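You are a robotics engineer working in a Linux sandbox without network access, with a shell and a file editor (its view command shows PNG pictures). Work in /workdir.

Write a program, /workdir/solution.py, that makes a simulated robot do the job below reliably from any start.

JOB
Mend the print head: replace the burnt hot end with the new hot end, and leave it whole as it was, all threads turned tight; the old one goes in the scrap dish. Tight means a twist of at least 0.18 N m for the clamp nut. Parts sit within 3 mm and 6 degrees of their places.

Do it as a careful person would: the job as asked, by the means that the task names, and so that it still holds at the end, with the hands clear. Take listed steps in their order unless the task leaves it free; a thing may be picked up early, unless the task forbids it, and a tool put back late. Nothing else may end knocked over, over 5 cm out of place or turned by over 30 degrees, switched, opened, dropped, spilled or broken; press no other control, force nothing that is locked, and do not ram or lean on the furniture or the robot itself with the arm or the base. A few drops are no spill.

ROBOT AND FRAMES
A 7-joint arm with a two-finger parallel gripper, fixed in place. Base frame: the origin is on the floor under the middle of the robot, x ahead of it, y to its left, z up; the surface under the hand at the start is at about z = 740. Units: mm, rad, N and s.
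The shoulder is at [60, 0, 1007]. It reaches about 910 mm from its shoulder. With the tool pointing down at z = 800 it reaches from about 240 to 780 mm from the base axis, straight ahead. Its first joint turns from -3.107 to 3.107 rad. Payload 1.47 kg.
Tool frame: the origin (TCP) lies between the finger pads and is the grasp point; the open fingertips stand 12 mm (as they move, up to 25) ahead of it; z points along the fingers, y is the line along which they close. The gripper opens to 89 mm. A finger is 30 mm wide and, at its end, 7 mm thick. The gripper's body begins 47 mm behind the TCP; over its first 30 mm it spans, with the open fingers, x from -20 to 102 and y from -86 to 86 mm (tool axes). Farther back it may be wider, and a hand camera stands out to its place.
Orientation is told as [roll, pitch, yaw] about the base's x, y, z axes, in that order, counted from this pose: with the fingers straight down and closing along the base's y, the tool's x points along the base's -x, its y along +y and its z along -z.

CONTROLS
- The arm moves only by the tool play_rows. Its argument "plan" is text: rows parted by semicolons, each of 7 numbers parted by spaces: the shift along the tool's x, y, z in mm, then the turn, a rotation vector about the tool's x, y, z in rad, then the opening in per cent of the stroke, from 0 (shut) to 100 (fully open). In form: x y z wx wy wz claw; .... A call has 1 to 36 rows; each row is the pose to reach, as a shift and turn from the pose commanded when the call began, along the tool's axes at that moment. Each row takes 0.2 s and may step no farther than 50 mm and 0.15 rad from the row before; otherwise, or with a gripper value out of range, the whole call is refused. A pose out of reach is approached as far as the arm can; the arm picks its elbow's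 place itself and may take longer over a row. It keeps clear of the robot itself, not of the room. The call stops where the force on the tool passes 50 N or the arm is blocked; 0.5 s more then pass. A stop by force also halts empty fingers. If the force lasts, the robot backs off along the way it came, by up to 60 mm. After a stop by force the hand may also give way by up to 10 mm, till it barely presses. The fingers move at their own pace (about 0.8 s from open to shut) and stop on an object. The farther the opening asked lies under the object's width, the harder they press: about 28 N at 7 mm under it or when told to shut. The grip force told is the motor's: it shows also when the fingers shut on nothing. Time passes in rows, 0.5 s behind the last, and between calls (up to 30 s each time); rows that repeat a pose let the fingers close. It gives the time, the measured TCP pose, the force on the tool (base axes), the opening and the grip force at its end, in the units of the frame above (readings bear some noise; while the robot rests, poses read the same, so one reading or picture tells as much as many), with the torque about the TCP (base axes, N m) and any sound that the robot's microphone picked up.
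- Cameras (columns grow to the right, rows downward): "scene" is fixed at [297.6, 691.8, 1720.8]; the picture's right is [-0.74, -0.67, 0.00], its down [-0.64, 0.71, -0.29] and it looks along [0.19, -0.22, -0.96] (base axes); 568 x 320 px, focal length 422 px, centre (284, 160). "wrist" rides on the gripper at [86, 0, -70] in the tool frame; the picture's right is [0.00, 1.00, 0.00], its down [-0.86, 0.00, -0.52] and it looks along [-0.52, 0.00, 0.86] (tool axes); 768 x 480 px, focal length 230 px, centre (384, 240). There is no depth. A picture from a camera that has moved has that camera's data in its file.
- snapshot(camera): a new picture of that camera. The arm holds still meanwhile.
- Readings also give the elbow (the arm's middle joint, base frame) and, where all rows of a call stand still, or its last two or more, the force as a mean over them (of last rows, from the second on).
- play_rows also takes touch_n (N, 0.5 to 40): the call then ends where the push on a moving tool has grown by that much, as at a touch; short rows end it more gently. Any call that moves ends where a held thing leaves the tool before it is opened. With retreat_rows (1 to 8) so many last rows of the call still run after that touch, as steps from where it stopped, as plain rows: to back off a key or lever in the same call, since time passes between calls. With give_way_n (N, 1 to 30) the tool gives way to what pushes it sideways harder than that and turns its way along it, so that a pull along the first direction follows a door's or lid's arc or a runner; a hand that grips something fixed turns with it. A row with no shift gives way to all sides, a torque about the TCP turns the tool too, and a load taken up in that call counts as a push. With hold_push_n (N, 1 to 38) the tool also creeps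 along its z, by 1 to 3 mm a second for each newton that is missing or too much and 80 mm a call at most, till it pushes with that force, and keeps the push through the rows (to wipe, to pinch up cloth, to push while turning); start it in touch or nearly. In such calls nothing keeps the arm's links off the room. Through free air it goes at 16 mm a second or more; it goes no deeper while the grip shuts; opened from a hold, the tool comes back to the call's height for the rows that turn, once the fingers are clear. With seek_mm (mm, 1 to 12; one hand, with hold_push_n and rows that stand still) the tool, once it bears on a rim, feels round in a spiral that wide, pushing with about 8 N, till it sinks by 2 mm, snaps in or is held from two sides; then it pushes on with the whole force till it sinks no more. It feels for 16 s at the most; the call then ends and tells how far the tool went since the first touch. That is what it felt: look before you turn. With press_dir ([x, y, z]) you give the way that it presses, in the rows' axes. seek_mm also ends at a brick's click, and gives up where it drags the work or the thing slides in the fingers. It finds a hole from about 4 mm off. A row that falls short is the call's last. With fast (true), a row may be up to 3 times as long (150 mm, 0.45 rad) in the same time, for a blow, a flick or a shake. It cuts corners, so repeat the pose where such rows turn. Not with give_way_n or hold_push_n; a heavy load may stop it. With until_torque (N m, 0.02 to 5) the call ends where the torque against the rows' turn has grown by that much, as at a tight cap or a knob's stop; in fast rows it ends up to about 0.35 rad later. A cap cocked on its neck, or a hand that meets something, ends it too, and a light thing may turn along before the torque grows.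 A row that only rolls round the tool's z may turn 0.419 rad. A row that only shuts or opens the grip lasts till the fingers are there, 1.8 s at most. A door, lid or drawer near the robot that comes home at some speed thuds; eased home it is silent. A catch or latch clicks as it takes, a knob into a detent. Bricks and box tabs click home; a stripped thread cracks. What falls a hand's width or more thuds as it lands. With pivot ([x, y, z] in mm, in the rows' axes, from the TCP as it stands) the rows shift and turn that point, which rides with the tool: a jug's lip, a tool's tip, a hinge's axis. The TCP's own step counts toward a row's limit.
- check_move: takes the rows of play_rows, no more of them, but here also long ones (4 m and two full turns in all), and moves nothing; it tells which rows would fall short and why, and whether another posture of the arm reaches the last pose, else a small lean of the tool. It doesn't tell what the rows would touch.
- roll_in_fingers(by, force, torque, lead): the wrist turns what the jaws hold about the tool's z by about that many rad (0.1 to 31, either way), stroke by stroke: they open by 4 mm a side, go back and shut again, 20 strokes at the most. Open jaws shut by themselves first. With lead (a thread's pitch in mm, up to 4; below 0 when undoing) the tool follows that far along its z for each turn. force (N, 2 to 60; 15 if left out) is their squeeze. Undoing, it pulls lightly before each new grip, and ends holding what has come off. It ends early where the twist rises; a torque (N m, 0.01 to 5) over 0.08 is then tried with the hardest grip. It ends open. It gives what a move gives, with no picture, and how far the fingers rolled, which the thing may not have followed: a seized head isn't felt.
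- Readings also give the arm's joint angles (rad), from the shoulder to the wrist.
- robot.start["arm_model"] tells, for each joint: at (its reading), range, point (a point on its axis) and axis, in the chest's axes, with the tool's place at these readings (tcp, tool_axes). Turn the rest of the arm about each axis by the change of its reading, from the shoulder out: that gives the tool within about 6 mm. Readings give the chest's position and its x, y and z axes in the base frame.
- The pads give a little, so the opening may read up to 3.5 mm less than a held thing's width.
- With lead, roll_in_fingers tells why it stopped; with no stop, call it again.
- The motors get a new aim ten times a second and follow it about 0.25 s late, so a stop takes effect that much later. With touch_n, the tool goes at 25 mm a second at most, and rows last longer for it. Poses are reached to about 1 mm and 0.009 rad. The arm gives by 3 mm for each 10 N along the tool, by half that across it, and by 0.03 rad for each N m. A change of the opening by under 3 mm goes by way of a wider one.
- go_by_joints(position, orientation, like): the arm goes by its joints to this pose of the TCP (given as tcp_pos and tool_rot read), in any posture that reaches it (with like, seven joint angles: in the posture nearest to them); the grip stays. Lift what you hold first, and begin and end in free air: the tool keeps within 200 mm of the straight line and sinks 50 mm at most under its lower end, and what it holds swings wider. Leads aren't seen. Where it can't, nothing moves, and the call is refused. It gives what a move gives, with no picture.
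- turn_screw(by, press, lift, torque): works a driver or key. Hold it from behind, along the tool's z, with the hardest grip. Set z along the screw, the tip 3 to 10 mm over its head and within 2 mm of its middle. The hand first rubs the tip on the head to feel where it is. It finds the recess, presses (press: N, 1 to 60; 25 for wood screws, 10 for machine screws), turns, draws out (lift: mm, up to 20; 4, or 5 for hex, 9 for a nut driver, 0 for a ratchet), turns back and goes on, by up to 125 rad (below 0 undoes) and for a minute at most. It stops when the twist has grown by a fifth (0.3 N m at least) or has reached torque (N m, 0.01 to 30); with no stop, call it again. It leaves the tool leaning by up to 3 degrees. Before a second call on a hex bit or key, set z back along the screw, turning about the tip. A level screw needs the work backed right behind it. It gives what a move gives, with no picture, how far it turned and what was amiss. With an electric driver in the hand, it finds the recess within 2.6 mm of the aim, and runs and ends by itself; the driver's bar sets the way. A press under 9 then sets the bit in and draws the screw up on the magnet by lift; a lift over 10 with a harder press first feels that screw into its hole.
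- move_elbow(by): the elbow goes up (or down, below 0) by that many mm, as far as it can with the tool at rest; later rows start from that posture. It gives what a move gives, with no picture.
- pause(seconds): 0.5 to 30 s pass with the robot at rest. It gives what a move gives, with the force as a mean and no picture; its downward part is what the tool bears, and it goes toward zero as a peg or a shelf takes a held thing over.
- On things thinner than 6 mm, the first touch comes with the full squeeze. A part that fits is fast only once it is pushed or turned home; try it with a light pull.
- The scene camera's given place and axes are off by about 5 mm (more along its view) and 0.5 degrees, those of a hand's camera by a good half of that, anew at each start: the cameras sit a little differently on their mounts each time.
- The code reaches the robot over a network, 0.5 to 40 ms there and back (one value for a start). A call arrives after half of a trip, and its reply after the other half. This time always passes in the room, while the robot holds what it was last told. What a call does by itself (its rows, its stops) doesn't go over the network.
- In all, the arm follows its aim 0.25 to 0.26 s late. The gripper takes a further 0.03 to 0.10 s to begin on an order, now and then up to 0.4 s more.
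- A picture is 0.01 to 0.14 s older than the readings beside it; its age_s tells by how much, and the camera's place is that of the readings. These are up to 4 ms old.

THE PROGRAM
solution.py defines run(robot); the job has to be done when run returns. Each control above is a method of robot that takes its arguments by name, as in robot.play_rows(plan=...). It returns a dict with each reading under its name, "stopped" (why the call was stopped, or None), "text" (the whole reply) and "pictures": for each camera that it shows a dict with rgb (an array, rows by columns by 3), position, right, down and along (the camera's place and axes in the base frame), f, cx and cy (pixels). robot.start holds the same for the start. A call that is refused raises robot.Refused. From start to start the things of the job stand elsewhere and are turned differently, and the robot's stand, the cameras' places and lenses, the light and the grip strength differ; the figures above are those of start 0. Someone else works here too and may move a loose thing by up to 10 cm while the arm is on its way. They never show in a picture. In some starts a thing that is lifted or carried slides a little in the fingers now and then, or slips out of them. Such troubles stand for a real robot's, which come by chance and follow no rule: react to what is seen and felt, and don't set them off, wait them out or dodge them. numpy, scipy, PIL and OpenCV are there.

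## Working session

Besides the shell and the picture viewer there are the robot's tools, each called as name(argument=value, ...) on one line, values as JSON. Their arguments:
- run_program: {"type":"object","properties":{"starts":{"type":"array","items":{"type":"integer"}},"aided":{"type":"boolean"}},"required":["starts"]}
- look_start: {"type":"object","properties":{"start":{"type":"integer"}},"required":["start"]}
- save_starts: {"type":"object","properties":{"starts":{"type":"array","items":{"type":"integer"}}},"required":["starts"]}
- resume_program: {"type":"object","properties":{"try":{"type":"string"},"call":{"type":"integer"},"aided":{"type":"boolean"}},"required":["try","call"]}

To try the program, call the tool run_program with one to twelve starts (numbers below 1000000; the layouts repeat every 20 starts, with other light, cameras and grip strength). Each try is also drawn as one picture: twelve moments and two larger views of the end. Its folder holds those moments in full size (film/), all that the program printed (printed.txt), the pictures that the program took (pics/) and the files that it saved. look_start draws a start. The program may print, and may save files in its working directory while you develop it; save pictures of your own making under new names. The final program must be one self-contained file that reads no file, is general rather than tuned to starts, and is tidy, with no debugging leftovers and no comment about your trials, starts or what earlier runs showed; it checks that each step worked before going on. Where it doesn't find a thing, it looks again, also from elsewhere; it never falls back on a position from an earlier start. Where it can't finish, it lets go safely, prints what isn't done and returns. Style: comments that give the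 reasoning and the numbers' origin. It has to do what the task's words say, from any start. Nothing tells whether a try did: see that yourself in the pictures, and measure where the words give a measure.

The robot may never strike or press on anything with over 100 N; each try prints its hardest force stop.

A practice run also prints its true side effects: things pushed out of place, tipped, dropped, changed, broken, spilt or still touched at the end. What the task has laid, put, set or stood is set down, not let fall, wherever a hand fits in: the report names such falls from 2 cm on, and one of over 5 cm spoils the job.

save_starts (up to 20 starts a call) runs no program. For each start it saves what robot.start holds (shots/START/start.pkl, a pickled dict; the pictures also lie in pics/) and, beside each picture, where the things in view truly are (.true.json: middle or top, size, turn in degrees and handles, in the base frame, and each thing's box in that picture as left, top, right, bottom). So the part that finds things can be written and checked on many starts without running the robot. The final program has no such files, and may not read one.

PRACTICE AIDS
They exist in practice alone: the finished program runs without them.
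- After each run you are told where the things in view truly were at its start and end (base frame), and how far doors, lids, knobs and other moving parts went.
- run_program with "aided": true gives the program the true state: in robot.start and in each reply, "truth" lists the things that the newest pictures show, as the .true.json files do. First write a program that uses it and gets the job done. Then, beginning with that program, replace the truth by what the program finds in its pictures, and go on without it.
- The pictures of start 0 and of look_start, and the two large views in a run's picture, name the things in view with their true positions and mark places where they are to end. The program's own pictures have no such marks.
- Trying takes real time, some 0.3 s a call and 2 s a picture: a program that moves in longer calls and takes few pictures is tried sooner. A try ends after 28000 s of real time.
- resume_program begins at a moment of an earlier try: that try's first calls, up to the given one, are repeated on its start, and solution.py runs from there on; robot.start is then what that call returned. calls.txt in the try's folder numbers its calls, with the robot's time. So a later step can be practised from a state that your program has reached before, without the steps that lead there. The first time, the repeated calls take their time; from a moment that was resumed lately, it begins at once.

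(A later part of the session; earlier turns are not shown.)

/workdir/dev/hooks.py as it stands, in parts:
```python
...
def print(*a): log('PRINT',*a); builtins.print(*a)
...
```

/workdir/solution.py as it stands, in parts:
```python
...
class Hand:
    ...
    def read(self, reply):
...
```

```bash
cd /workdir; cmp solution.py /tmp/final_047.py && cmp solution.py runs/048_start82437/solution.py && cmp solution.py runs/047_start71300/solution.py && echo same
cat > dev/nuts2.py <<'E'
import glob,cv2,numpy as np
tiles=[]
for d in sorted(glob.glob('runs/047_*'))+sorted(glob.glob('runs/048_*')):
    L=[l.split() for l in open(d+'/calls.txt') if l[0].isdigit()]
    last=max(int(l[0]) for l in L if l[-1]=='roll_in_fingers')
    n=sum(l[-1]=='snapshot' and int(l[0])>last for l in L)
    pics=sorted(glob.glob(d+'/pics/*_wrist.png'))[-n:]
    print(d[5:],'rolls',sum(l[-1]=='roll_in_fingers' for l in L),'pics after',n,'slips',open(d+'/printed.txt').read().count('slipped'))
    im=cv2.imread(pics[4]); t=cv2.resize(im[20:420,134:634],(300,240),interpolation=cv2.INTER_AREA)
    cv2.putText(t,d.split('start')[1],(4,16),0,0.55,(0,0,255),2); tiles.append(t)
cv2.imwrite('/tmp/nuts.png',np.vstack([np.hstack(tiles[i:i+6]) for i in range(0,24,6)]))
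E
python3 dev/nuts2.py
```

```text
same
047_start71300 rolls 4 pics after 9 slips 0
047_start71301 rolls 4 pics after 9 slips 0
047_start71302 rolls 4 pics after 9 slips 0
047_start71303 rolls 5 pics after 9 slips 0
047_start71305 rolls 4 pics after 9 slips 0
047_start71306 rolls 5 pics after 11 slips 1
047_start71309 rolls 4 pics after 9 slips 0
047_start71312 rolls 5 pics after 9 slips 0
047_start71315 rolls 5 pics after 9 slips 0
047_start71316 rolls 4 pics after 9 slips 2
047_start71317 rolls 4 pics after 9 slips 0
047_start71319 rolls 4 pics after 10 slips 0
048_start82404 rolls 5 pics after 11 slips 0
048_start82407 rolls 4 pics after 9 slips 0
048_start82408 rolls 5 pics after 9 slips 0
048_start82410 rolls 5 pics after 9 slips 1
048_start82411 rolls 4 pics after 9 slips 0
048_start82413 rolls 4 pics after 9 slips 0
048_start82414 rolls 5 pics after 9 slips 0
048_start82418 rolls 4 pics after 11 slips 0
048_start82422 rolls 4 pics after 9 slips 0
048_start82425 rolls 4 pics after 9 slips 1
048_start82430 rolls 4 pics after 9 slips 0
048_start82437 rolls 4 pics after 9 slips 2
```

View /tmp/nuts.png

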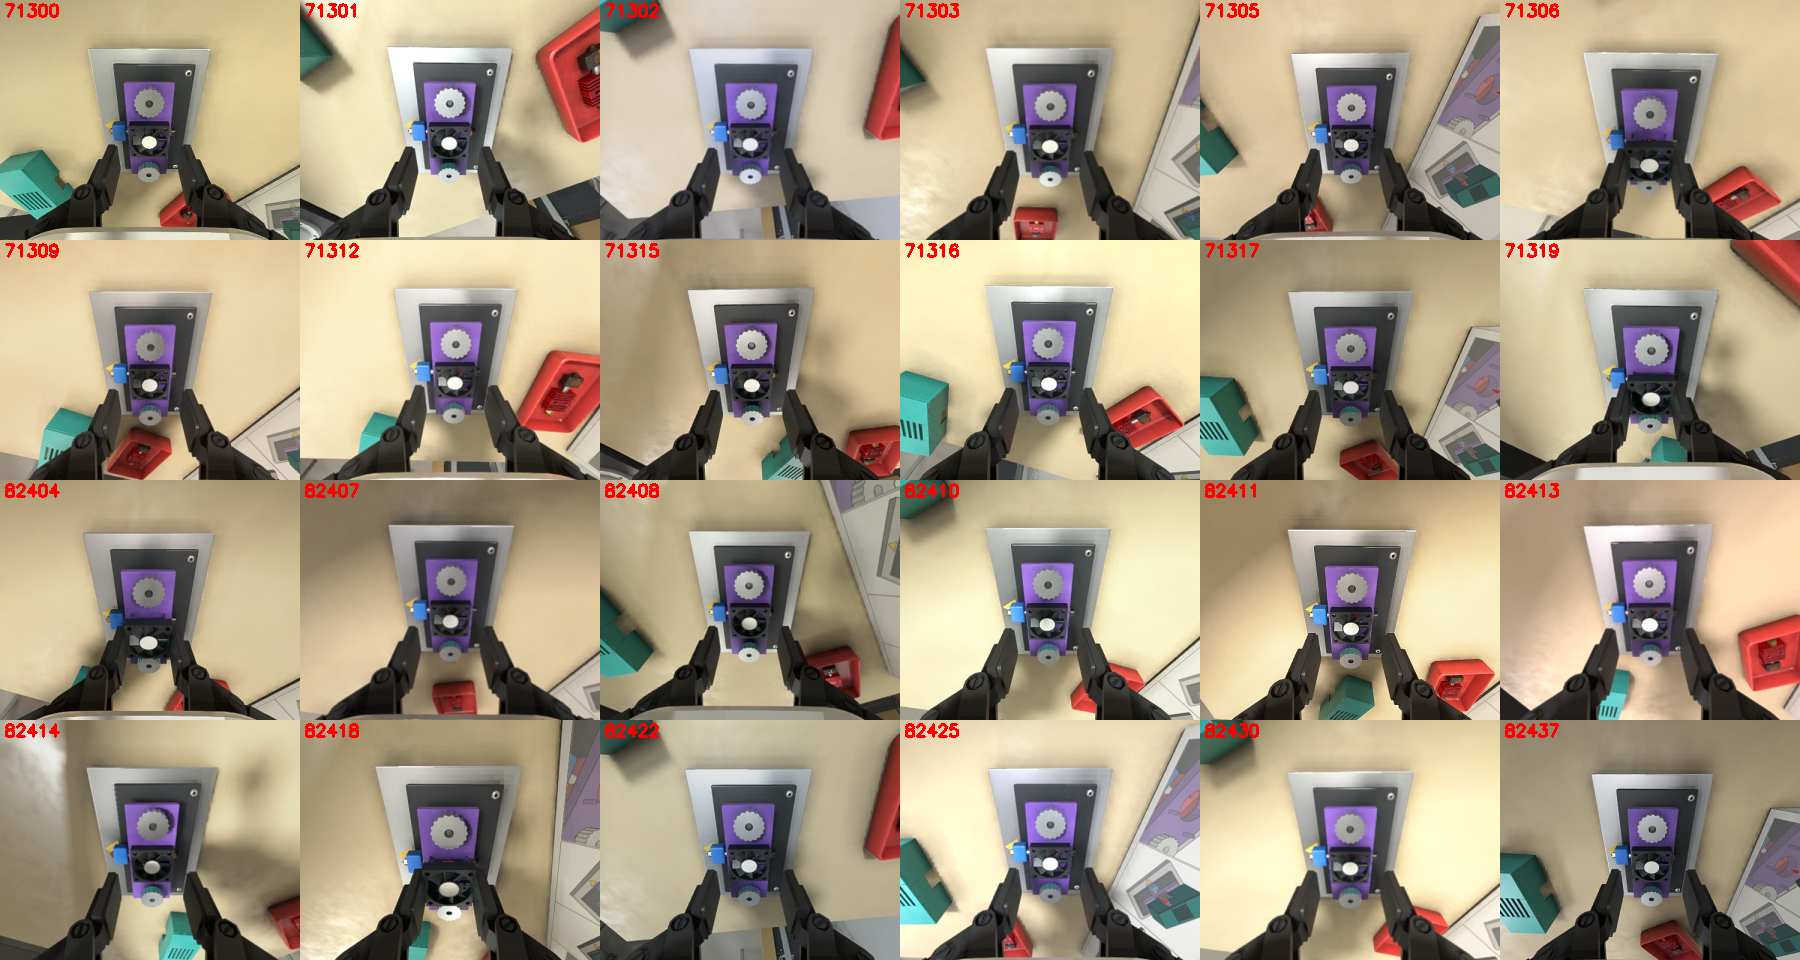

